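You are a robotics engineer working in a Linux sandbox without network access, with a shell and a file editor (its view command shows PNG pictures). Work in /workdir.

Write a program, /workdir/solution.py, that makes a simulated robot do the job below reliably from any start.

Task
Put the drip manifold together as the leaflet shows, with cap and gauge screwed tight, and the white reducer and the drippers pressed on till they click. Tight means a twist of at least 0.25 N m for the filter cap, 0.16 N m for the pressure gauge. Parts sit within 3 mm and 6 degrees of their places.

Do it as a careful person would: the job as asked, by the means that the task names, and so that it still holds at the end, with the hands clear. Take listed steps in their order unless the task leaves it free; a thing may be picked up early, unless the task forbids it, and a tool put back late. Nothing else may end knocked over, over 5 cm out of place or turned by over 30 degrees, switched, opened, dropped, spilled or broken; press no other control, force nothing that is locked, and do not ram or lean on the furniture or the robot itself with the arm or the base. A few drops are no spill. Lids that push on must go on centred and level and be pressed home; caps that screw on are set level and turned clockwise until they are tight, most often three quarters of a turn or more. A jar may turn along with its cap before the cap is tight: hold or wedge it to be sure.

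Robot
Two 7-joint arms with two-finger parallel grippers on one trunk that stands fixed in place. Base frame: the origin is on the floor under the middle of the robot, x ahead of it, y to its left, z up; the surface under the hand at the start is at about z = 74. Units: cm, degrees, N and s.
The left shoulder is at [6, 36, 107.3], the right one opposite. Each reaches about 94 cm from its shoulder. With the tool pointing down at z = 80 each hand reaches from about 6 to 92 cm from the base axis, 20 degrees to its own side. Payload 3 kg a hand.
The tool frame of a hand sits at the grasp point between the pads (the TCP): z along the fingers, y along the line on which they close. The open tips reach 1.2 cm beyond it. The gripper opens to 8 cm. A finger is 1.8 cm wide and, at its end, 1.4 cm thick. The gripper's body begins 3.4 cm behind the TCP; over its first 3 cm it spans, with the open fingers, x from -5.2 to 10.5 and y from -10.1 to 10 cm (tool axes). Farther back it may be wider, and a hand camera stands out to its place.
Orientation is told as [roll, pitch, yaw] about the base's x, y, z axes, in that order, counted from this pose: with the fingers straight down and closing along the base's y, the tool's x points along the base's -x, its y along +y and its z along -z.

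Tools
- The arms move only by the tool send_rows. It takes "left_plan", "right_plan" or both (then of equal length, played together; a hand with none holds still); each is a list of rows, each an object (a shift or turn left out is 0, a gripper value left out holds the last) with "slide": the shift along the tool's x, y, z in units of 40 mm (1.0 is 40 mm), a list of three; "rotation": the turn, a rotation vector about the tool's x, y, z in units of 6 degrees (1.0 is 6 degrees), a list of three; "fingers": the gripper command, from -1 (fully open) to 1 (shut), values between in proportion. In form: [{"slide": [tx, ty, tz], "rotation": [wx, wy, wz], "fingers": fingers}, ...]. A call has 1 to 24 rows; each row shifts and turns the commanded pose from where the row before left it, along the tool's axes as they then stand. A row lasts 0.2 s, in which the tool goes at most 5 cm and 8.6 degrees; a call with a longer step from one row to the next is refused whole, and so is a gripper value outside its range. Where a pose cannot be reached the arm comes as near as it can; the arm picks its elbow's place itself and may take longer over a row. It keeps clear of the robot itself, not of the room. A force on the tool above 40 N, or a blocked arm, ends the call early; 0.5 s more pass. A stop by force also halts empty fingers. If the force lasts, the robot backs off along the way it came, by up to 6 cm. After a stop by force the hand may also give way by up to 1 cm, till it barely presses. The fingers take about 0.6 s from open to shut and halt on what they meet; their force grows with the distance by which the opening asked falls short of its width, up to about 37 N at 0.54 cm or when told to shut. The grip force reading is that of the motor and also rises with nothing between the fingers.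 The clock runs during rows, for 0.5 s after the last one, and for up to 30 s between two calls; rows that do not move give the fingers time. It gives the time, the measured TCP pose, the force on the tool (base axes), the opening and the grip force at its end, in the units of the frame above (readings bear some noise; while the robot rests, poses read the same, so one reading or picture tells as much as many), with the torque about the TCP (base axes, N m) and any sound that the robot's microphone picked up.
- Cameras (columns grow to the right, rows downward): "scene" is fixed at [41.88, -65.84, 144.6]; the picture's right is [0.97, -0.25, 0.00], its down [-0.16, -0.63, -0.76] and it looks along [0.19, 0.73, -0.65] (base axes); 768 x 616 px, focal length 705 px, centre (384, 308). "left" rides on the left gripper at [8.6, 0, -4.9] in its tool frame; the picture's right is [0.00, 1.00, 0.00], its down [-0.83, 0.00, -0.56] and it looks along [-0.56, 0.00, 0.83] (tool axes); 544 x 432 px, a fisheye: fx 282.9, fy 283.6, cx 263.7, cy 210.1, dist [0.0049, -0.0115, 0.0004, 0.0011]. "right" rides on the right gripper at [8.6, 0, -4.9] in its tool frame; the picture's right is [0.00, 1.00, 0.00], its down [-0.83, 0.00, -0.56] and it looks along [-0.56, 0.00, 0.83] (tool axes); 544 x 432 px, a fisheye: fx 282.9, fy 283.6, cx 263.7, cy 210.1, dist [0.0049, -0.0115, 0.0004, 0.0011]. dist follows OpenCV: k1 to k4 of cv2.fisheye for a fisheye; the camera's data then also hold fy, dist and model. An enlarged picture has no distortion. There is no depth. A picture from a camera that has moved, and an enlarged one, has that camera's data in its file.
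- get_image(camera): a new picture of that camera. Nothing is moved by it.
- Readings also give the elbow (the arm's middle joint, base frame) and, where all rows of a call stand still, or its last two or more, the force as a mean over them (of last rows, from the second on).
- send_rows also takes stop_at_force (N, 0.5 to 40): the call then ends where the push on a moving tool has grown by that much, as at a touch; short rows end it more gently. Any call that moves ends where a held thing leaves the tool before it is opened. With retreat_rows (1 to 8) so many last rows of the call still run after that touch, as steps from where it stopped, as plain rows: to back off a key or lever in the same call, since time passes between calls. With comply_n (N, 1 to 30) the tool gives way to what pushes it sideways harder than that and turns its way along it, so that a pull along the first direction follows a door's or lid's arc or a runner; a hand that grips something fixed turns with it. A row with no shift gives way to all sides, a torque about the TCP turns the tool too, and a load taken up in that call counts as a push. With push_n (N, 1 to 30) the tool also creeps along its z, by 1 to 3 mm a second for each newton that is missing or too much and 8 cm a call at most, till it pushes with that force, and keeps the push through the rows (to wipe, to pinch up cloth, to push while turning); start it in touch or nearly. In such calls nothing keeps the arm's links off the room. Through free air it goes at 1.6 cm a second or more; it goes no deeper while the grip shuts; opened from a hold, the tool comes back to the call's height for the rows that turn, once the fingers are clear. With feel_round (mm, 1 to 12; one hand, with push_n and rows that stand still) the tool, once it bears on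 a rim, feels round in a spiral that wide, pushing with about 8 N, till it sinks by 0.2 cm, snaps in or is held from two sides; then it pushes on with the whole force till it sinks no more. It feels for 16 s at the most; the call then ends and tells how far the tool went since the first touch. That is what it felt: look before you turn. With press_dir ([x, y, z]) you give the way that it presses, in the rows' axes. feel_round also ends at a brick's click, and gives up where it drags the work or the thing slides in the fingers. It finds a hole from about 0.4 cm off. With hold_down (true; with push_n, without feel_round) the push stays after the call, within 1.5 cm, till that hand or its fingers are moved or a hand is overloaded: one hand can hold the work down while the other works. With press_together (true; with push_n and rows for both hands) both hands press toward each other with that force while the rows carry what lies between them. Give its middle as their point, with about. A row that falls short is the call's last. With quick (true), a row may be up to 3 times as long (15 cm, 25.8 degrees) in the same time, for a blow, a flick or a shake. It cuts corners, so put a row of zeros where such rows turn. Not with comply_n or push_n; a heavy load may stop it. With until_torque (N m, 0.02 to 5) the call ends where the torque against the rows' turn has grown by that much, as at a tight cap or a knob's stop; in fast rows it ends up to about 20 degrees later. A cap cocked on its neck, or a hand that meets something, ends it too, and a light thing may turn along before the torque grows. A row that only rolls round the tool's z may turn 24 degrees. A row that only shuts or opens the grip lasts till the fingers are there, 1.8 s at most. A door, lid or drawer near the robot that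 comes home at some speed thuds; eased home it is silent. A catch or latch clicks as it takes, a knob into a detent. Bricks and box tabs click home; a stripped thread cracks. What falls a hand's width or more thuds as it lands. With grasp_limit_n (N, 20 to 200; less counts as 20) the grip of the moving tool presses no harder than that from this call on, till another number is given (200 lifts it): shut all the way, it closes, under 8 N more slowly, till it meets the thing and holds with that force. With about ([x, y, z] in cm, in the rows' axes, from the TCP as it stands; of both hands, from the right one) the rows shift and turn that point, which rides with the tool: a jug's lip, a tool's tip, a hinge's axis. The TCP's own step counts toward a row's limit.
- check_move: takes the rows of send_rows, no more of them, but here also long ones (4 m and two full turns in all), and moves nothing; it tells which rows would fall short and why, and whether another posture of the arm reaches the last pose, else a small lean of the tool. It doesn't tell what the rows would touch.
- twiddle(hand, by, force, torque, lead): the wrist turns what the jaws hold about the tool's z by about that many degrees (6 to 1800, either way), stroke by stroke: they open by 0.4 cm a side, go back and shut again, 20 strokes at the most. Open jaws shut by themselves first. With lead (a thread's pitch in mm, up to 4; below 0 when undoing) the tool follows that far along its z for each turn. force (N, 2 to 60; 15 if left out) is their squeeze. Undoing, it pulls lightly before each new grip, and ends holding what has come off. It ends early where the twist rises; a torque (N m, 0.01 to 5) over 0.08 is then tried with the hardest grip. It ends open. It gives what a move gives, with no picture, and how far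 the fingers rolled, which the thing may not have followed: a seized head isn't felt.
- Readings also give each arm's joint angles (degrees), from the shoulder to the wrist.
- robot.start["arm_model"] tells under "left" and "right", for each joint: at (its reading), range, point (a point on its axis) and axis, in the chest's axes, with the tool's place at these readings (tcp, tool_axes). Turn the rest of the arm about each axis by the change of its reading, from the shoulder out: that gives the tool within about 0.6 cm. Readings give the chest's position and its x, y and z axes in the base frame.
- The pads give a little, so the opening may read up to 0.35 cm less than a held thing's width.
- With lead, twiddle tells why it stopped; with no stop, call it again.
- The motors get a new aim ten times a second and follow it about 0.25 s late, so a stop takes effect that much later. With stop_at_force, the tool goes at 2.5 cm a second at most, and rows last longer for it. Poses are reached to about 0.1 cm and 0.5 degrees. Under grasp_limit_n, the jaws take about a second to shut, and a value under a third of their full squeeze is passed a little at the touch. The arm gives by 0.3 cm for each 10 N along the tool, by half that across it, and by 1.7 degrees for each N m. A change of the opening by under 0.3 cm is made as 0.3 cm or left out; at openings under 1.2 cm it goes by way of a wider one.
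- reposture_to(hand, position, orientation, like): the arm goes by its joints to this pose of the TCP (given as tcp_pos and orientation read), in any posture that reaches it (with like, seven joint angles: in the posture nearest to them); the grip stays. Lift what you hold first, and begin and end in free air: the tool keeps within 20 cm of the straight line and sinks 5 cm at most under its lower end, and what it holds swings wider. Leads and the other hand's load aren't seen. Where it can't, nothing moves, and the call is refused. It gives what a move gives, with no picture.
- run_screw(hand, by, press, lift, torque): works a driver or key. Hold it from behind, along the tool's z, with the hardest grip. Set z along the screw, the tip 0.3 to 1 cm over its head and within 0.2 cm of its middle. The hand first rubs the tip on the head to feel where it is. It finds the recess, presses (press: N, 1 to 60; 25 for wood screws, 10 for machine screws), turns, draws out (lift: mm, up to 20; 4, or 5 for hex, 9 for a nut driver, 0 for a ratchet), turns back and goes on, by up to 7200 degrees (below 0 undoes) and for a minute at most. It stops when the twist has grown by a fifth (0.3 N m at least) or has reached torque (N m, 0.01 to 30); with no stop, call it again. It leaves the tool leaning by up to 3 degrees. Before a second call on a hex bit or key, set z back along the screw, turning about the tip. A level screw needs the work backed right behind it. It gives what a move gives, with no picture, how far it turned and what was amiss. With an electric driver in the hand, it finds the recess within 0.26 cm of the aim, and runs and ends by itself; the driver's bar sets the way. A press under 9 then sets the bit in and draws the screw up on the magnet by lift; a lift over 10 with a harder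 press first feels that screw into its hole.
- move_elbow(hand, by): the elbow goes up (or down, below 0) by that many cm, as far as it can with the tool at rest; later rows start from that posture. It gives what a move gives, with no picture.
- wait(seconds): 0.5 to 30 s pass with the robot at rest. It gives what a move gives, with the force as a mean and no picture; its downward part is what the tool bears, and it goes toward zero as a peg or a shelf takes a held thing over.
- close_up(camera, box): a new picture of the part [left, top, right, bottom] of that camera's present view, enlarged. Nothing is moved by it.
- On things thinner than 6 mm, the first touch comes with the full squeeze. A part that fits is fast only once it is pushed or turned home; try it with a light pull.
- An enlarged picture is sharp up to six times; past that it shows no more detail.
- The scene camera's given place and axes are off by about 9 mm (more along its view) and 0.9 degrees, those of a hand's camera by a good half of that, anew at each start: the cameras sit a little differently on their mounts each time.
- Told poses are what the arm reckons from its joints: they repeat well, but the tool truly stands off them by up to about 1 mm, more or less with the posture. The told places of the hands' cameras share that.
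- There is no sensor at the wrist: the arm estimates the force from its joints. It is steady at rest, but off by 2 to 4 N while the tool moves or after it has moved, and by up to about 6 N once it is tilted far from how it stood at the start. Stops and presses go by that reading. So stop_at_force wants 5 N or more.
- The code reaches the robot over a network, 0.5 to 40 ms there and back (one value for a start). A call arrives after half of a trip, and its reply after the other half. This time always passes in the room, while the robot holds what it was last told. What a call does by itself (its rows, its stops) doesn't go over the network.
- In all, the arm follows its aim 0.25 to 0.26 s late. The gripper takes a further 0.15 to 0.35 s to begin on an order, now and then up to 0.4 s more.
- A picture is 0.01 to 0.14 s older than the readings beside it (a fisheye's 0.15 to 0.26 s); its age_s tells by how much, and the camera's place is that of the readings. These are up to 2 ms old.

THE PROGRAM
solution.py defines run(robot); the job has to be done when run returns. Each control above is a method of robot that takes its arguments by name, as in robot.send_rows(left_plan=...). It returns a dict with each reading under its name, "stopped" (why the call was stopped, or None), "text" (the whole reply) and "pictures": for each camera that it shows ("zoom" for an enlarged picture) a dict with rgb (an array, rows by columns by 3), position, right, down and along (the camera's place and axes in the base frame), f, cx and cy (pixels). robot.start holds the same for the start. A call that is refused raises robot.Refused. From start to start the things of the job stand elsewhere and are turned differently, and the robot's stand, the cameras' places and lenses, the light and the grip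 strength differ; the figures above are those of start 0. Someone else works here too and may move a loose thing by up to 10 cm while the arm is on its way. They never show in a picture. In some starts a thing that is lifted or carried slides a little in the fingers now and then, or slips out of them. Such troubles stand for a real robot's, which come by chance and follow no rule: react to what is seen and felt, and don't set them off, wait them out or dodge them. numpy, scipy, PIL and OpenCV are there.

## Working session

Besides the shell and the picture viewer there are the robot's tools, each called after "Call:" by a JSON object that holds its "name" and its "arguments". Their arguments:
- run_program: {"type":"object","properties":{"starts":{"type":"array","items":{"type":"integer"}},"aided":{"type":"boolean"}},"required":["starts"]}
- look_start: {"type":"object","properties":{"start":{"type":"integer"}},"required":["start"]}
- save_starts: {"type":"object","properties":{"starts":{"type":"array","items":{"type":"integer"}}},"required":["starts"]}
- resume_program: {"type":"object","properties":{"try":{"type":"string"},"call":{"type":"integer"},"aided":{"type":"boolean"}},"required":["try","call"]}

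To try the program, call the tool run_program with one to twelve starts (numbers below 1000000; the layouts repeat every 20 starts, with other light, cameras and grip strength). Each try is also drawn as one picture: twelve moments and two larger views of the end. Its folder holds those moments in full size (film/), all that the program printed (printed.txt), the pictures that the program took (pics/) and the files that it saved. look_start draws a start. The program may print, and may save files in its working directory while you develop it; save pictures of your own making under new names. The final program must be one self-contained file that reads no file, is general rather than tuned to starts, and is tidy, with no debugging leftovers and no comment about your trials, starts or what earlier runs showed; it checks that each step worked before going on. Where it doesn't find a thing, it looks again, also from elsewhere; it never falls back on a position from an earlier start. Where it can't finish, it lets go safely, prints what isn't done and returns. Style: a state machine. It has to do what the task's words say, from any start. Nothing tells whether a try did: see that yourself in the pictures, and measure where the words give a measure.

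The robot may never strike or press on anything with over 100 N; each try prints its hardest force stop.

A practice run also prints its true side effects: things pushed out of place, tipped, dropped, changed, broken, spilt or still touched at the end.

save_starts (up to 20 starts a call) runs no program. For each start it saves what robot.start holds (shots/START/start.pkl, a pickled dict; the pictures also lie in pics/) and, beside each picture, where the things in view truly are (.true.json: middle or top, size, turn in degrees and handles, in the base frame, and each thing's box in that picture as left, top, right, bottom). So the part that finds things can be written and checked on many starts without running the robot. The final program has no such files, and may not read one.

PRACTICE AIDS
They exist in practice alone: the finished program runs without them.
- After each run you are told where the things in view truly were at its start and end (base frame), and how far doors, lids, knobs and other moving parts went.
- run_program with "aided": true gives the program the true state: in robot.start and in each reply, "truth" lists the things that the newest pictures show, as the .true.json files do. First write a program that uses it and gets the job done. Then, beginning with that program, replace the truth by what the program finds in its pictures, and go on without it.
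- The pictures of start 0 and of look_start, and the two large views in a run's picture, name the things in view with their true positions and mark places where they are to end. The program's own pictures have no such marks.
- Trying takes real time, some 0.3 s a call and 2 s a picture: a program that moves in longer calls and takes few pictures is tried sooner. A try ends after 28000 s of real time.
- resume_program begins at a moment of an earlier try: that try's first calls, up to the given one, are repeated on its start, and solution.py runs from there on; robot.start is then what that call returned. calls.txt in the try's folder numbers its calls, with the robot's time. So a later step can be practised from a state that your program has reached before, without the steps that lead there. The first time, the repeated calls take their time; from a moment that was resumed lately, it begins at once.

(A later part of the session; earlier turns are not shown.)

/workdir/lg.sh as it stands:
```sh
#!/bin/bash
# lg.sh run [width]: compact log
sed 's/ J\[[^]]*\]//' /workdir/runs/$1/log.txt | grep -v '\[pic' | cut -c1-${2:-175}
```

```bash
cd /workdir && cat src/50_things.py
```

```text
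# ---------------------------------------------------------------- the things on the table, and finding them

WORK_AREA = ((64.0, 0.0), (40.0, 64.0))
SURE, DOUBT = 0.67, 0.04
LEDGES = (0.85, 2.0, 4.3, 5.9, 8.58, 10.74)
BOSS_TOP = 2.38
Rest = namedtuple("Rest", "height rise colour top radius off ways", defaults=[1.5, 2])
Grips = namedtuple("Grips", "hold handle waist")


class Kind:
    """A round part: its sections as (colour, profile), where it is gripped, and the ways in which it can rest.

    The grips are places on the axis: hold, to fit it; handle, to pass it on; waist, to move it while it lies.
    A rest tells the height of the middle and how far the axis rises (degrees), and of the patch by which the
    part is spotted the colour, the height, the radius, how far off the middle it may be, and how many ways round
    it leaves open. The part may have come to one of its tumbles by a fall, or to one of its props, against an edge.
    """

    def __init__(self, name, sections, grips, rests, tumbles=(), props=(), bore=0.0):
        self.name, self.grips, self.bore = name, grips, bore
        self.rests, self.tumbles, self.props = list(rests), list(tumbles), list(props)
        pieces = [Piece(lathe(profile), colour) for colour, profile in sections]
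        self.shape = Shape(pieces)
        self.shaded = Shape([Piece(points, "any" if colour in (None, "white") else colour)
                             for points, colour in pieces])
        self.drums = [(max(r for r, _ in profile), profile[0][1], profile[-1][1]) for _, profile in sections]
        self.cores = {}
        for (colour, _), (radius, low, high) in zip(sections, self.drums):
            for z in (0.8 * low + 0.2 * high, 0.2 * low + 0.8 * high):
                self.cores.setdefault(colour, []).extend(ring_points(0.55 * radius + 0.45 * bore, z, count=6))
        self.skin = np.vstack([ring_points(radius, z, count=24) for radius, low, high in self.drums
                               for z in np.linspace(low, high, math.ceil((high - low) / 0.45) + 1)])
        self.ends = self.drums[0][1], self.drums[-1][2]

    def shapes_at(self, frame, enlarged):
        """The shapes that have to fit, one after the other, if the part rests in this frame."""
        return [self.shape]

    def thickness(self, z):
        return next(2 * radius for radius, _, high in self.drums if high > z)

    def solids(self, frame):
        return [Cylinder(frame, *drum) for drum in self.drums]

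    def box(self, frame, margin):
        return frame(corners(self.skin.min(0) - margin, self.skin.max(0) + margin))


class Gauge(Kind):
    """Its chrome body mirrors the table: it is told by its dial, and once it has fallen by stub and body as well.

    Only an enlarged picture parts the dial from the bright bezel round it.
    """

    def shapes_at(self, frame, enlarged):
        stub, body, bezel = self.shape.pieces
        dial = Piece(ring_points(1.89 if enlarged else 1.92, self.ends[1]), "white")
        if frame.axis[2] > 0.9:
            return [Shape([dial if enlarged else bezel])]
        return [Shape([stub, Piece(body.points, colour), dial]) for colour in (None, "any")]


def dripper_kind(colour):
    profiles = [[(0.31, -1.93), (0.39, -1.78), (0.39, -0.65)], [(1.0, -0.65), (1.0, 0.66), (0.87, 0.78)],
                [(0.25, 0.78), (0.25, 1.44)], [(0.33, 1.44), (0.215, 1.95)]]
    return Kind(colour + " dripper", [(colour, profile) for profile in profiles], Grips(1.0, -1.72, 0.05),
                [Rest(1.0, 0, colour, 1.1, 0.9)], props=[Rest(1.1, rise, colour, 1.2, 0.9) for rise in (22, -22)])


RED, GREEN, YELLOW = map(dripper_kind, ("red", "green", "yellow"))
FILTER = Kind("filter", [("blue", [(1.29, -3.0), (1.35, -2.94), (1.35, -2.28)]), (None, [(1.28, -2.28), (1.28, 2.25)]),
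                         ("blue", [(1.35, 2.25), (1.35, 2.85), (1.2, 3.0)])], Grips(2.7, -1.0, 0.0),
              [Rest(3.01, 90, "blue", 5.8, 1.1)], [Rest(1.35, 0, "blue", 1.7, 0.6, 3.0)],
              [Rest(1.9, 13, "blue", 2.0, 0.6, 3.0)])
SEAL = Kind("seal", [("red", [(2.475, -0.22), (2.475, 0.22)])], Grips(0.8, 0.25, None),
            [Rest(2.22, 90, "red", 2.3, 2.45), Rest(0.22, 90, "red", 0.3, 2.45)],
            props=[Rest(0.75, 76, "red", 0.8, 2.4), *(Rest(z, 63, "red", z, 2.3) for z in (1.3, 1.95))], bore=1.92)
CAP = Kind("cap", [("blue", [(2.5, -1.94), (2.5, 1.44), (2.12, 1.94)])], Grips(0.7, -1.75, 0.0),
           [Rest(1.94, 90, "blue", 3.0, 2.0)], [Rest(1.94, -90, "blue", 3.0, 2.0), Rest(2.5, 0, "blue", 3.0, 1.7)])
GAUGE = Gauge("gauge", [("yellow", [(0.95, -1.6), (1.0, -1.55), (1.0, -0.2)]),
                        (None, [(1.85, -0.2), (2.1, 0.02), (2.1, 1.4), (2.02, 1.58)]),
                        ("white", [(2.0, 1.46), (1.92, 1.56)])], Grips(1.0, -1.35, 0.7),
              [Rest(1.6, 90, "white", 3.15, 1.6)],
              [Rest(1.56, -90, "yellow", 2.9, 0.8), Rest(2.1, 0, "yellow", 2.6, 0.7, 1.5, 9),
               Rest(1.67, 41, "yellow", 1.0, 0.5, 2.1, 9), Rest(1.67, 41, "white", 2.7, 1.1, 1.8, 9)])
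REDUCER = Kind("reducer", [("white", [(1.6, -3.5), (1.6, -1.15)]), ("white", [(1.4, -1.15), (1.4, 1.11), (1.1, 1.51)]),
                           ("yellow", [(0.76, 1.51), (0.76, 3.1), (0.62, 3.54)])], Grips(0.6, -2.4, -0.1),
               [Rest(1.45, -2.5, "white", 1.7, 1.3)], [Rest(3.5, 90, "white", 3.0, 1.2)],
               [Rest(1.8, rise, "white", 2.0, 1.3) for rise in (12, -15)])


def manifold_solids(frame):
    drums = [(x, y, 1.0, SOCKET_TOP) for x, y, _ in SOCKETS]
    drums += [(0, STUD_Y, 1.2, 5.4), (0, STUD_Y, 0.5, 6.3), (0, HOUSING_Y, 2.45, 6.45), (0, HOUSING_Y, 1.8, 8.1),
              (0, NIPPLE_Y, 1.6, 5.0), (0, NIPPLE_Y, 0.75, 6.9)]
    return [Box(frame, (-5, -7.2, 0), (5, 24.8, 1.0)), Box(frame, (-3.8, -6.1, 0), (3.8, 6.1, 4.3)),
            Box(frame, (-1.4, 6, 0), (1.4, NIPPLE_Y, 4.0)),
            *(Cylinder(frame.slid((x, y, 0)), radius, 0, top) for x, y, radius, top in drums)]


class Slab:
    """A box of one colour that stands on the table, told by the face that shows: rack, stand or leaflet."""

    def __init__(self, name, colour, face, half, depth, area):
        self.name, self.colour, self.face, self.area = name, colour, face, area
        self.low, self.high = (-half[0], -half[1], -depth), (*half, 0)
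        self.shape = Shape([Piece(face(corners(self.low, self.high)), colour)])
        self.inner, self.outer = (face(self.border(np.add(half, grow))) for grow in (-1.0, 1.2))

    @staticmethod
    def border(half):
        along = np.linspace(-0.85, 0.85, 6)
        return np.array([spot for t in along for side in (1, -1) for spot in ((t, side, 0), (side, t, 0))]) * (*half, 0)

    def solid(self, frame):
        return Box(frame @ self.face, self.low, self.high)

    def find(self, views, manifold):
        """Its frame, looked for in its area round the manifold, or None."""
        places = manifold(level_grid(*self.area, 1.0, 0).reshape(-1, 3))
        best, guess = 0.1, None
        for yaw in yaw_of(manifold) + np.arange(-16, 17, 4):
            points = places[:, None] + np.vstack([self.inner, self.outer]) @ turn(EZ, yaw).T
            total, weight = 0, 1e-3
            for view in views:
                uv = view.project(points)
                seen = ((uv > 0) & (uv < view.size)).all(-1)
                total, weight = total + seen * np.clip(view.sample(self.colour, uv) - 0.4, 0, 1), weight + seen
            inner, outer = np.split(total / weight, 2, axis=1)
            score = (inner - outer).mean(1)
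            if score.max() > best:
                best, guess = score.max(), flat_frame(*places[score.argmax()], yaw)
        return guess and self.refit(guess, views, (2.0, 1.4, 1.0, 0.6, 0.4, 0.3))

    def refit(self, guess, views, reaches):
        def frame(x):
            return guess @ flat_frame(x[0], x[1], 0, x[2])

        return frame(fit(self.shape, lambda x, view: view.camera.local(frame(x)(self.shape.points)), np.zeros(3),
                         np.array([1, 1, 3]) * reaches[0], views, reaches).x)


RACK = Slab("rack", "warm", Frame((0, 0, 2.0)), (4.5, 7.8), 2.0, ((-4, -24), (12, 12)))
STAND = Slab("seal's stand", "warm", Frame((0, 0, 0.7)), (3.0, 6.2), 0.7, ((-12, 32), (12, 14)))
LEAFLET = Slab("leaflet", "white", Frame((7.5, 0, 13.2), turn(EY, -60)), (15.0, 21.0), 0.3, ((16, 8), (11, 22)))


def layer(views, grid, colour):
    """What most views show of a colour on a level grid: from -1 to 1, and -1 where none sees."""
    stack = []
    for view in views:
        coarse = grid[2::4, 2::4]
        seen = view.shows(coarse.reshape(-1, 3)).reshape(coarse.shape[:2]).astype(np.uint8)
        if seen.any():
            values = np.clip(2 * view.sample(colour, view.project(grid)) - 1.8, -1, 1)
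            stack.append(np.where(cv2.resize(seen, grid.shape[1::-1], interpolation=cv2.INTER_NEAREST), values, 9))
    stack = np.sort(stack + [np.full(grid.shape[:2], 9.0)], axis=0)
    count = (stack < 9).sum(0)[None]
    middle = sum(np.take_along_axis(stack, k, 0)[0] for k in (np.maximum(count - 1, 0) // 2, count // 2)) / 2
    return np.where(count[0] > 0, middle, -1).astype(np.float32)


def spots_of(kind, rest, views, area):
    """Places where a patch of the part's colour shows at the height of this rest, the clearest first."""
    pitch = 0.3
    grid = level_grid(*area, pitch, TABLE + rest.top)
    radii = np.linalg.norm(level_grid((0, 0), (rest.radius + 2.4,) * 2, pitch, 0), axis=-1)
    colour = layer(views, grid, rest.colour)
    inside, around = (cv2.filter2D(colour, -1, (mask / mask.sum()).astype(np.float32), borderType=cv2.BORDER_REPLICATE)
                      for mask in ((radii <= rest.radius) & (radii >= kind.bore), radii > rest.radius + 1.8))
    score = cv2.GaussianBlur(inside - np.maximum(around + 0.5, 0), (0, 0), 0.6)
    peaks = (score >= cv2.dilate(score, np.ones((9, 9)))) & (score > -0.3)
    spots = []
    for spot in grid[peaks][np.argsort(-score[peaks])][:300]:
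        if all(np.linalg.norm(spot - other) > 1.2 for other in spots):
            spots.append(spot)
    return spots


def nearest_views(views, point, count):
    showing = [view for view in views if view.shows(point + corners((-1, -1, 0), (1, 1, 1))).sum() >= 3]
    return sorted(showing, key=lambda view: np.linalg.norm(view.camera.p - point) / view.f[0])[:count]


def locate(shape, guess, views, shifts, turns, reaches):
    """Fit a shape, beginning at a guessed frame: (support, frame).

    shifts (three vectors) and turns (two, in degrees) tell which ways and how far the guess may be off.
    """
    def frame(x):
        return Frame(guess.p + x[:3] @ shifts, spin(x[3:] @ turns) @ guess.R)

    found = fit(shape, lambda x, view: view.camera.local(frame(x)(shape.points)), np.zeros(5), np.ones(5),
                views, reaches)
    return found.support, frame(found.x)


def locate_resting(kind, guess, views, slip, reaches, give=1.0):
    """Fit a part that rests on something; give scales how far its height and its rise may change."""
    level = unit(np.cross(EZ, guess.axis) + 1e-6 * EX)
    sideways, rising, height = (25 * slip, 4 * give, 0.12 * give) if abs(guess.axis[2]) < 0.99 else (0.1, 0.1, 0.03)
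    turns = np.array([sideways * np.cross(guess.axis, level), rising * level])
    least = 1.0
    for shape in kind.shapes_at(guess, all(view.lens is None for view in views)):
        if least > 0.4:
            support, guess = locate(shape, guess, views, np.diag([slip, slip, height]), turns, reaches)
            least = min(least, support)
    return least, guess


def colour_met(kind, frames, views, paint):
    """For each frame, given as places and axes: how well the views show the part's colour there."""
    places, axes = frames
    points = np.stack([places[:, None] + np.array(kind.cores[paint]) @ R.T for R in axes])
    points = points.reshape(-1, len(kind.cores[paint]), 3)
    score = sum(np.clip(view.sample(paint, view.project(points)), 0, 1.3).mean(1) for view in views)
    return score.reshape(len(axes), len(places)) / len(views)


def resting_guesses(kind, rest, spot, views):
    """The frames near a spot in which the part's colour is best met, in each of the ways round that it leaves open."""
    places = level_grid(spot[:2], (rest.off,) * 2, 0.3, TABLE + rest.height).reshape(-1, 3)
    axes = [turn(EZ, yaw) @ turn(EY, 90 - rest.rise) for yaw in (range(0, 360, 10) if abs(rest.rise) < 90 else [0])]
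    score = colour_met(kind, (places, axes), views, rest.colour)
    first = score.max(1).argmax()
    return [Frame(places[score[i] >= score[i].max() - 0.02].mean(0), axes[i])
            for i in {(first + way * len(axes) // rest.ways) % len(axes) for way in range(rest.ways)}]


def confirm(kind, guess, views, fixed, doubt):
    """The part that the views show near a guessed frame, with its support less the doubt; None if they show none."""
    support, frame = locate_resting(kind, guess, views, 0.6, (0.6, 0.4, 0.3, 0.2, 0.15))
    return Part(kind, frame, support - doubt) if support > SURE and room(frame(kind.skin), fixed) > -0.5 else None


def find_parts(kind, fallen, views, fixed, area):
    """What looks like a part of this kind, resting in the area; a fallen one may rest anyhow, and on anything."""
    rests = [(0.0, rest) for rest in kind.rests]
    if fallen:
        rests += [(0.0, rest) for rest in kind.tumbles + kind.props]
        rests += itertools.product(LEDGES, kind.rests[-1:] + kind.tumbles)
    parts = []
    for ledge, rest in rests:
        rest = rest._replace(height=rest.height + ledge, top=rest.top + ledge)
        spots = [spot for spot in spots_of(kind, rest, views, area) if room(spot, fixed) > 0.25
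                 and (not ledge or room((*spot[:2], TABLE + ledge), fixed) < 0.1 + kind.bore)]
        for spot in spots[:4 if ledge else 10]:
            near = nearest_views(views, spot, 4)
            parts += [confirm(kind, guess, near, fixed, DOUBT * (rest not in kind.rests))
                      for guess in (resting_guesses(kind, rest, spot, near) if near else ())]
    return list(filter(None, parts))


def find_in_hand(holder, view):
    """Where a held part is, in the tool's frame: it may have slid along the pads and turned between them.

    In the other hand's view it may seem off across the pads as well, as each arm has its own reckoning.
    """
    kind, tool, expected = holder.load.kind, holder.pose, holder.pose @ holder.held
    guesses = [expected]
    paint = "yellow" if kind is REDUCER else kind.rests[0].colour
    if paint != "white":
        places = expected.p + level_grid((0, 0), (1.2, 1.2), 0.15, 0).reshape(-1, 3) @ tool.R.T[[0, 2, 1]]
        axes = [turn(tool.R[:, 1], degrees) @ expected.R for degrees in range(-30, 31, 6)]
        score = colour_met(kind, (places, axes), [view], paint)
        for i in {2, 5, 8, score.max(1).argmax()}:
            guesses.append(Frame(places[score[i] >= score[i].max() - 0.02].mean(0), axes[i]))
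    else:
        guesses += [expected.moved(tool.R @ (x, 0, z)) for x in (-0.5, 0, 0.5) for z in (-0.5, 0, 0.5) if x or z]
    aside, skew = (0.04, 1) if view.hand is holder else (0.25, 3)
    shifts = tool.R.T * np.array([[0.4], [aside], [0.4]])
    turns = np.array([8 * tool.R[:, 1], skew * unit(np.cross(tool.R[:, 1], expected.axis) + 1e-6 * EX)])
    fits = [locate(kind.shaded, guess, [view], shifts, turns, (0.4, 0.3, 0.2, 0.1, 0.06, 0.04)) for guess in guesses]
    log('  in hand fits', [round(float(s), 2) for s, f in fits])  #DEV
    support, frame = max([(fits[0][0] + 0.03, fits[0][1])] + fits[1:], key=lambda f: f[0])
    return support, tool.inverse() @ frame


def find_on_seat(kind, home, views):
    """Where a part is that should be at home, and may have stuck on the way down: (support, frame)."""
    guesses = [home, home.moved(0.6 * EZ)]
    if kind is SEAL:
        guesses += [home.moved(rise * EZ) for rise in (1.7, 3.6)]
        for yaw, (rise, tilt, shift) in itertools.product(range(0, 360, 45), ((0.9, 22, 0.3), (2.5, 35, 0.4))):
            high = turn(EZ, yaw) @ EX
            guesses.append(Frame(home.p + rise * EZ - shift * high, turn(np.cross(high, EZ), tilt)))
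    slip, lean = (0.15, 6) if kind is SEAL else (0.05, 2)
    fits = [locate(kind.shaded, guess, views, np.diag([slip, slip, 0.3]), lean * np.array([EX, EY]),
                   (0.4, 0.3, 0.2, 0.1, 0.06, 0.04)) for guess in guesses]
    return max([(fits[0][0] + 0.03, fits[0][1])] + fits[1:], key=lambda found: found[0])


class Part:
    """A part at a frame; support tells how well the last pictures bore it out, and is 0 if they didn't show it."""

    def __init__(self, kind, frame, support=0.0):
        self.kind, self.frame, self.support = kind, frame, support

    def solids(self):
        return self.kind.solids(self.frame)

    def overlaps(self, other):
        gap = np.linalg.norm(self.frame.p - other.frame.p)
        return gap < 1.8 or gap < 5 and (room(self.frame.p, other.solids()) < 0.5
                                         or room(other.frame.p, self.solids()) < 0.5)


class Bench:
    """What is known to be on the table."""

    def __init__(self, needed):
        self.needed = Counter(needed)
        self.manifold, self.slabs = None, {}
        self.loose, self.fitted = [], []
        self.fallen, self.astray = set(), False

    def fixed(self):
        solids = manifold_solids(self.manifold) + [slab.solid(frame) for slab, frame in self.slabs.items()]
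        if LEAFLET in self.slabs:
            solids.append(Box(self.slabs[LEAFLET] @ LEAFLET.face, (-15, -21, -18), (15, 21, 0)))
        return solids + [solid for part in self.fitted for solid in part.solids()]

    def solids(self, but=None):
        solids = self.fixed() + [solid for part in self.loose if part is not but for solid in part.solids()]
        if STAND in self.slabs:
            post, peg = (self.slabs[STAND].slid((0, y, 0)) for y in (3.2, -4.4))
            solids += [Cylinder(post, 2.2, 0, 2.0), Cylinder(post, 1.85, 0, BOSS_TOP), Cylinder(peg, 0.4, 0, 1.7)]
        return solids

    def of_kind(self, kind):
        return [part for part in self.loose if part.kind is kind]

    def find_slabs(self, views):
        views = [view.screened(view.screens + manifold_solids(self.manifold)) for view in views]
        found = {slab: slab.find(views, self.manifold) for slab in (RACK, STAND, LEAFLET)}
        self.slabs.update({slab: frame for slab, frame in found.items() if frame})

    def refit_rack(self, view):
        if RACK in self.slabs and np.linalg.norm(self.slabs[RACK].p - view.camera.p) < 35:
            view = view.screened(view.screens + manifold_solids(self.manifold))
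            self.slabs[RACK] = RACK.refit(self.slabs[RACK], [view], (0.3, 0.25, 0.2, 0.15))

    def find_loose(self, views, area=WORK_AREA):
        """Take the parts that the views show in the area; others stay where they were, unless found elsewhere."""
        fixed = self.fixed()
        views = [view.screened(view.screens + fixed) for view in views]
        missing = self.needed - Counter(part.kind for part in self.fitted)
        claims = [(part.support, part) for kind in missing
                  for part in find_parts(kind, kind in self.fallen, views, fixed, area)]
        for part in self.loose:
            near = (abs(part.frame.p[:2] - area[0]) < area[1]).all() and nearest_views(views, part.frame.p, 4)
            seen = near and confirm(part.kind, part.frame, near, fixed, 2 * DOUBT)
            claims.append((seen.support, seen) if seen else (0.0 if near else 0.8, Part(part.kind, part.frame)))
        self.loose = []
        for _, part in sorted(claims, key=lambda claim: -claim[0]):
            if len(self.of_kind(part.kind)) < missing[part.kind] and not any(map(part.overlaps, self.loose)):
                self.loose.append(part)
                if part.support: log('  found', part.kind.name, '%.2f' % part.support, part.frame.p, part.frame.axis)  #DEV
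```

```bash
cd /workdir && cat src/40_manifold.py; ./lg.sh 042_start441 200 | awk '$1>270 && $1<440' | head -120
```

```text
# ---------------------------------------------------------------- the manifold and the cameras' mounts

SOCKET_TOP = 5.9
SOCKETS = np.array([(x, y, SOCKET_TOP) for x in (2.2, -2.2) for y in (4.2, 0.0, -4.2)])
STUD_Y, HOUSING_Y, NIPPLE_Y = 9.6, 15.8, 21.8
SOCKET_RIM = Shape([Piece(ring_points(1.0, 0), "light")])
PADS = Shape([Piece(np.vstack([corners((-0.92, 4 * side, -0.495), (0.92, 4.875 * side, 0.865)),
                               corners((-0.585, 4 * side, -0.495), (0.585, 4.875 * side, FINGERTIP))]), "dark")
              for side in (1, -1)])


def level_grid(middle, half, pitch, z):
    xs, ys = (m + np.arange(-round(h / pitch), round(h / pitch) + 1) * pitch for m, h in zip(middle, half))
    return np.stack(np.meshgrid(xs, ys, [z], indexing="ij"), -1)[:, :, 0]


def match_sockets(view, middle, half, yaws, pitch):
    """Where the six light rings show best: (likeness, frame)."""
    grid = level_grid(middle, np.add(half, 6.5), pitch, TABLE + SOCKET_TOP)
    picture = np.clip(view.sample("light", view.project(grid)), -0.5, 3)
    picture[~view.shows(grid.reshape(-1, 3), 0).reshape(picture.shape)] = 1
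    patch, best = level_grid((0, 0), (6.5, 6.5), pitch, SOCKET_TOP), (0.0, None)
    for yaw in yaws:
        gap = np.linalg.norm(patch[:, :, None] - SOCKETS @ turn(EZ, yaw).T, axis=-1).min(-1)
        inside = (abs(patch @ turn(EZ, yaw))[..., :2] < (3.5, 5.5)).all(-1)
        pattern = cv2.GaussianBlur(((gap > 0.5) & (gap < 1.0)).astype(np.float32), (0, 0), 0.15 / pitch)
        likeness = cv2.matchTemplate(picture, pattern, cv2.TM_CCOEFF_NORMED, mask=inside.astype(np.float32))
        likeness[~(abs(likeness) < 1)] = 0
        spot = np.array(np.unravel_index(likeness.argmax(), likeness.shape)) + len(patch) // 2
        if likeness.max() > best[0]:
            best = (float(likeness.max()), flat_frame(*grid[tuple(spot)][:2], TABLE, yaw))
    return best


def yaw_of(frame):
    return heading(frame.R[:, 0])


def socket_marks(view, manifold):
    """The pixels of the sockets' middles in a close view, as (view, socket, pixel)."""
    _, frame = match_sockets(view, manifold.p[:2], (2.5, 2.5), yaw_of(manifold) + np.arange(-3, 4, 1.5), 0.07)
    marks = []
    for socket in SOCKETS if frame else ():
        found = fit(SOCKET_RIM, lambda x, v: v.camera.local(SOCKET_RIM.points * x[2] + frame(socket) + (*x[:2], 0)),
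                    (0, 0, 1), (0.3, 0.3, 0.1), [view], (0.3, 0.2, 0.1, 0.06))
        if found.support > 0.75 and found.count > 20 and abs(found.x[2] - 1) < 0.09:
            marks.append((view, socket, view.project(frame(socket) + (*found.x[:2], 0))))
    return marks


def pad_marks(views, mount):
    """The pixels of the open pads' middles in wide views, as (view, place on the tool, pixel)."""
    def seat(x):
        return mount.inverse() @ Frame(x[:3], turn(CAMERA.axis, x[3]))

    views = [view.screened([]) for view in views]
    found = fit(PADS, lambda x, v: seat(x)(PADS.points), np.zeros(4), (0.3, 0.3, 0.3, 1), views,
                (0.4, 0.3, 0.2, 0.15, 0.1, 0.06))
    if found.support < 0.6:
        return []
    return [(views[0], spot, views[0].pixels(seat(found.x)(spot))) for spot in ((0, 4.4, 0.3), (0, -4.4, 0.3))]


def solve_mount(sockets, pads, manifold):
    """The camera's true seat on the hand and the manifold's frame, with the misfit in cm."""
    views = list({id(view): view for view, _, _ in sockets}.values())
    first = np.r_[np.zeros(6), manifold.p[:2], TABLE, yaw_of(manifold), np.zeros(3 * len(views))]
    spread = np.r_[0.6, 0.6, 0.6, 0.6, 0.6, 0.6, 5, 5, 0.06, 10, np.full(3 * len(views), 0.05)]

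    def misses(x):
        mount, frame = CAMERA @ Frame(x[:3], spin(x[3:6])), flat_frame(*x[6:10])
        cameras = [(view.tool @ mount).moved(shift) for view, shift in zip(views, x[10:].reshape(-1, 3))]
        gaps = [(view.pixels(cameras[views.index(view)].local(frame(spot))) - pixel) / view.f * 25
                for view, spot, pixel in sockets]
        gaps += [(view.pixels(mount.local(spot)) - pixel) / view.f * 10 for view, spot, pixel in pads]
        return np.r_[np.ravel(gaps) / 0.01, (x - first) / spread]

    result = least_squares(misses, first)
    x = result.x
    return CAMERA @ Frame(x[:3], spin(x[3:6])), flat_frame(*x[6:10]), 0.01 * np.std(result.fun[:-len(first)])


def colour_gain(view):
    """Gains that give the table its usual colour."""
    grid = level_grid((55, view.camera.p[1]), (18, 25), 1.0, TABLE).reshape(-1, 3)
    u, v = view.project(grid[view.shows(grid)]).astype(int).T
    return np.clip(TABLE_COLOUR / np.median(view.rgb[v, u], axis=0), 0.6, 1.6)


 273.7 twists [0.44 0.3  0.19 0.33] 0.32 L [69.04 10.76 81.98] y-56 t-0 F[-2.3 -0.6 -1.1] M[ 0.1  -0.33 -0.14] w4.12
 273.7 PRINT the gauge resists with 0.32 N m
 275.8 grip 5.0 L [69.04 10.76 81.98] y-56 t-0 F[-2.3 -0.6 -1.1] M[ 0.09 -0.34 -0.17] w5.02
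 275.8 == CHECK gauge
 277.9 move L [69.09 10.76 85.96] y-56 t-0 F[-1.2  0.4 -2.3] M[ 0.01 -0.06 -0.07] w5.02  
 277.9 check 0.96 [ 0.02 -0.   -0.05] lean 2.0
 277.9 == CHOOSE reducer
 277.9 chosen reducer SET_DOWN right c0.7 [55.87 18.33 75.48] y117 t0 l0 w4.20 span2.80 
 277.9 == LOOK reducer
 282.2 move L [62.98 49.96 98.08] y0 t-0 F[-0.7 -2.1 -1. ] M[ 0.33 -0.08 -0.16] w8.00  
 288.3 move R [55.52 18.71 87.39] y137 t15 F[-1.  -2.   1.4] M[0.26 0.02 0.11] w8.00  
 288.3   found red dripper 1.00 [61.94 20.31 74.98] [ 0.96 -0.28  0.03]
 288.3   found reducer 0.99 [55.77 18.56 75.35] [-0.45  0.89 -0.04]
 288.3 sharpen 0.99 [ 0.01 -0.01  0.04] turn 1.3 [55.78 18.55 75.4 ] [-0.45  0.89 -0.06]
 288.3 planned reducer HAND_OVER right c6.3 [56.97 16.2  75.56] y117 t12 l0 w5.20 span3.20 seat left t-8 c2.1 n1
 288.3 == PICK reducer
 289.8 grip 5.2 R [55.52 18.71 87.39] y137 t15 F[-1.1 -2.   1.4] M[0.25 0.01 0.11] w5.20
 292.1 move R [57.04 16.26 79.05] y117 t12 F[-1.  -2.7  1.7] M[ 0.36 -0.13  0.27] w5.20  
 292.1 sharpen 0.99 [0.03 0.02 0.03] turn 0.7 [55.81 18.57 75.43] [-0.45  0.89 -0.05]
 293.3 move R [57.01 16.24 78.34] y117 t12 F[-0.6 -2.5  1.6] M[ 0.3  -0.08  0.16] w5.20  
 295.8 feel R [56.99 16.19 75.55] y117 t12 F[ 0.3 -1.2  2.6] M[ 0.12 -0.04  0.03] w5.20 short 0.03 
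 297.6 grip 0.0 R [56.99 16.18 75.54] y117 t12 F[ 0.3 -1.2  2.7] M[ 0.11 -0.04  0.03] w3.16
 299.7 move R [57.   16.24 79.06] y117 t12 F[-0.8 -2.6  1.4] M[ 0.35 -0.1   0.08] w3.14  
 303.4 move R [67.13  7.91 85.9 ] y59 t-20 F[-0.8  1.2  0. ] M[-0.11  0.1  -0.07] w3.14  
 306.7 == RECOVER reducer
 313.0 move R [ 62.72 -49.88  98.28] y-0 t-0 F[-1.9 -1.3  1.8] M[ 0.05 -0.18  0.02] w8.00  OFF 0.41 0.2
 314.1 move R [ 62.99 -49.99  97.97] y-0 t-0 F[-0.6 -2.9  0.9] M[ 0.15  0.   -0.02] w8.00  
 314.1 == SURVEY reducer
 325.6 == MAP reducer
 325.6   found red dripper 1.00 [62.   20.23 75.01] [ 0.96 -0.27 -0.01]
 325.6   found green dripper 0.99 [ 78.01 -13.59  74.99] [ 0.79 -0.61 -0.01]
 325.6   found green dripper 0.98 [ 70.95 -22.92  74.97] [ 0.4   0.92 -0.02]
 325.6   found red dripper 0.96 [75.49 11.75 75.08] [-0.96 -0.25  0.14]
 325.6   found yellow dripper 0.94 [ 78.47 -33.28  75.01] [-0.31 -0.95 -0.01]
 325.6   found yellow dripper 0.93 [58.81 -0.58 75.06] [-0.91  0.42  0.  ]
 325.6   found seal 0.93 [58.05 37.1  76.22] [-0. -0.  1.]
 325.6   found reducer 0.89 [65.41 10.97 76.53] [-0.12  0.99 -0.04]
 325.6   found filter 0.89 [78.6  23.1  77.01] [0. 0. 1.]
 325.6 == CHOOSE reducer
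 325.6 chosen reducer SET_DOWN right c8.6 [64.28 11.05 76.84] y172 t24 l0 w8.00 span7.41 
 325.6 == LOOK reducer
 362.4 move R [61.76 12.47 87.83] y158 t32 F[-0.7 -3.7  1.2] M[0.49 0.05 0.41] w8.00  
 362.4   found red dripper 1.00 [61.95 20.34 74.97] [ 0.96 -0.27 -0.  ]
 362.4   found yellow dripper 1.00 [58.79 -0.46 75.01] [-0.92  0.4  -0.03]
 362.4   found filter 0.96 [78.6  23.25 77.01] [-0. -0.  1.]
 362.4   found red dripper 0.92 [75.55 11.89 75.03] [-0.96 -0.2   0.19]
 362.4   found reducer 0.87 [65.25 11.13 76.37] [-0.1   0.99 -0.03]
 362.4 sharpen 0.92 [0.01 0.01 0.16] turn 0.6 [65.26 11.14 76.54] [-0.1   0.99 -0.04]
 362.4 planned reducer SET_DOWN right c8.9 [64.13 11.23 76.85] y172 t24 l0 w8.00 span7.40 
 362.4 == PICK reducer
 365.7 move R [64.2  11.23 80.25] y171 t24 F[ 0.  -0.9  2.2] M[0.12 0.1  0.09] w8.00  
 365.7 hidden
 366.8 move R [64.18 11.26 79.76] y172 t24 F[-0.7 -1.4  0.1] M[ 0.24 -0.13  0.23] w8.00  
 369.3 feel R [64.15 11.21 76.88] y172 t24 F[-0.8 -1.8  1.7] M[0.16 0.16 0.12] w8.00 short 0.04 
 375.1 grip 0.0 R [64.15 11.2  76.87] y171 t24 F[-2.3 -2.6  0.9] M[0.25 0.   0.21] w7.22
 377.2 move R [64.09 11.21 80.39] y171 t24 F[ 0.6 -0.4  0. ] M[0.08 0.11 0.11] w7.22  
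 377.2 PRINT DROP 31 red OK 70s sb0.0 true [array([-3.73,  9.83,  2.73])] found [(0.89, array([-3.62,  9.71,  2.56]), -0.04)]
 382.4 move R [67.23  0.51 83.97] y84 t20 F[-1.  -2.3  0.2] M[ 0.21 -0.2   0.08] w7.20  
 386.5 == RECOVER reducer
 392.3 move R [ 63.03 -50.03  97.85] y0 t0 F[-0.9 -2.   1.3] M[0.16 0.06 0.22] w8.00  OFF 0.16 0.4
 392.3 == SURVEY reducer
 403.9 == MAP reducer
 403.9   found green dripper 1.00 [ 70.94 -22.92  75.03] [ 0.4   0.92 -0.02]
 403.9   found red dripper 0.99 [62.01 20.21 74.99] [ 0.96 -0.27 -0.01]
 403.9   found green dripper 0.98 [ 78.   -13.55  74.99] [-0.78  0.62  0.01]
 403.9   found yellow dripper 0.95 [ 78.43 -33.27  75.04] [-0.31 -0.95 -0.02]
 403.9   found red dripper 0.94 [75.46 11.74 75.1 ] [-0.96 -0.25  0.13]
 403.9   found seal 0.93 [57.99 37.09 76.22] [-0. -0.  1.]
 403.9   found reducer 0.90 [60.3   5.71 75.48] [-0.99  0.16 -0.03]
 403.9   found filter 0.89 [78.6  23.11 77.01] [0. 0. 1.]
 403.9 == CHOOSE reducer
 403.9 chosen reducer SET_DOWN right c1.2 [60.4   5.69 75.48] y171 t0 l0 w4.20 span2.80 
 403.9 == LOOK reducer
 423.1 move R [59.85  5.78 87.41] y157 t15 F[ 0.  -1.1  2.1] M[0.2  0.01 0.07] w8.00  
 423.1   found red dripper 1.00 [61.94 20.35 74.96] [ 0.96 -0.28  0.01]
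 423.1   found red dripper 0.92 [75.51 11.93 74.98] [ 0.99  0.13 -0.04]
 423.1   found reducer 0.83 [60.4   5.79 75.72] [-0.98  0.16 -0.11]
 423.1 sharpen 0.85 [-0.1   0.01 -0.16] turn 2.3 [60.29  5.8  75.55] [-0.98  0.16 -0.07]
 423.1 planned reducer SET_DOWN right c0.8 [60.39  5.79 75.56] y171 t0 l0 w4.20 span2.80 
 423.1 == PICK reducer
 426.7 move R [60.35  5.79 79.04] y171 t0 F[ 0.1 -1.4  0.9] M[0.24 0.02 0.17] w4.10  
 426.7 sharpen 0.98 [-0.09 -0.02 -0.08] turn 1.3 [60.21  5.79 75.47] [-0.99  0.16 -0.05]
 427.9 move R [60.26  5.73 78.47] y171 t0 F[-1.2 -0.8  0.6] M[ 0.26 -0.2   0.25] w4.10  
 430.4 feel R [60.31  5.71 75.56] y171 t0 F[ 0.3 -3.5  1.1] M[ 0.45  0.08 -0.01] w4.10 short 0.06 
 433.4 grip 0.0 R [60.31  5.71 75.57] y171 t0 F[ 0.3 -3.2  1.1] M[ 0.43  0.09 -0.01] w2.70
 435.5 move R [60.32  5.78 79.09] y171 t0 F[-0.9 -1.8  0.1] M[ 0.23 -0.09  0.09] w2.70  
 435.5 PRINT DROP 40 red OK 49s sb0.0 true [array([-8.83,  4.53,  1.53]), array([-48.4 , -93.78, -72.97])] found [(0.9, array([-8.73,  4.44,  1.51]), -0.03)]
 437.9 move R [67.55  3.33 86.94] y173 t-13 F[-1.6 -0.8  1.6] M[-0.02 -0.22 -0.04] w2.70  
```

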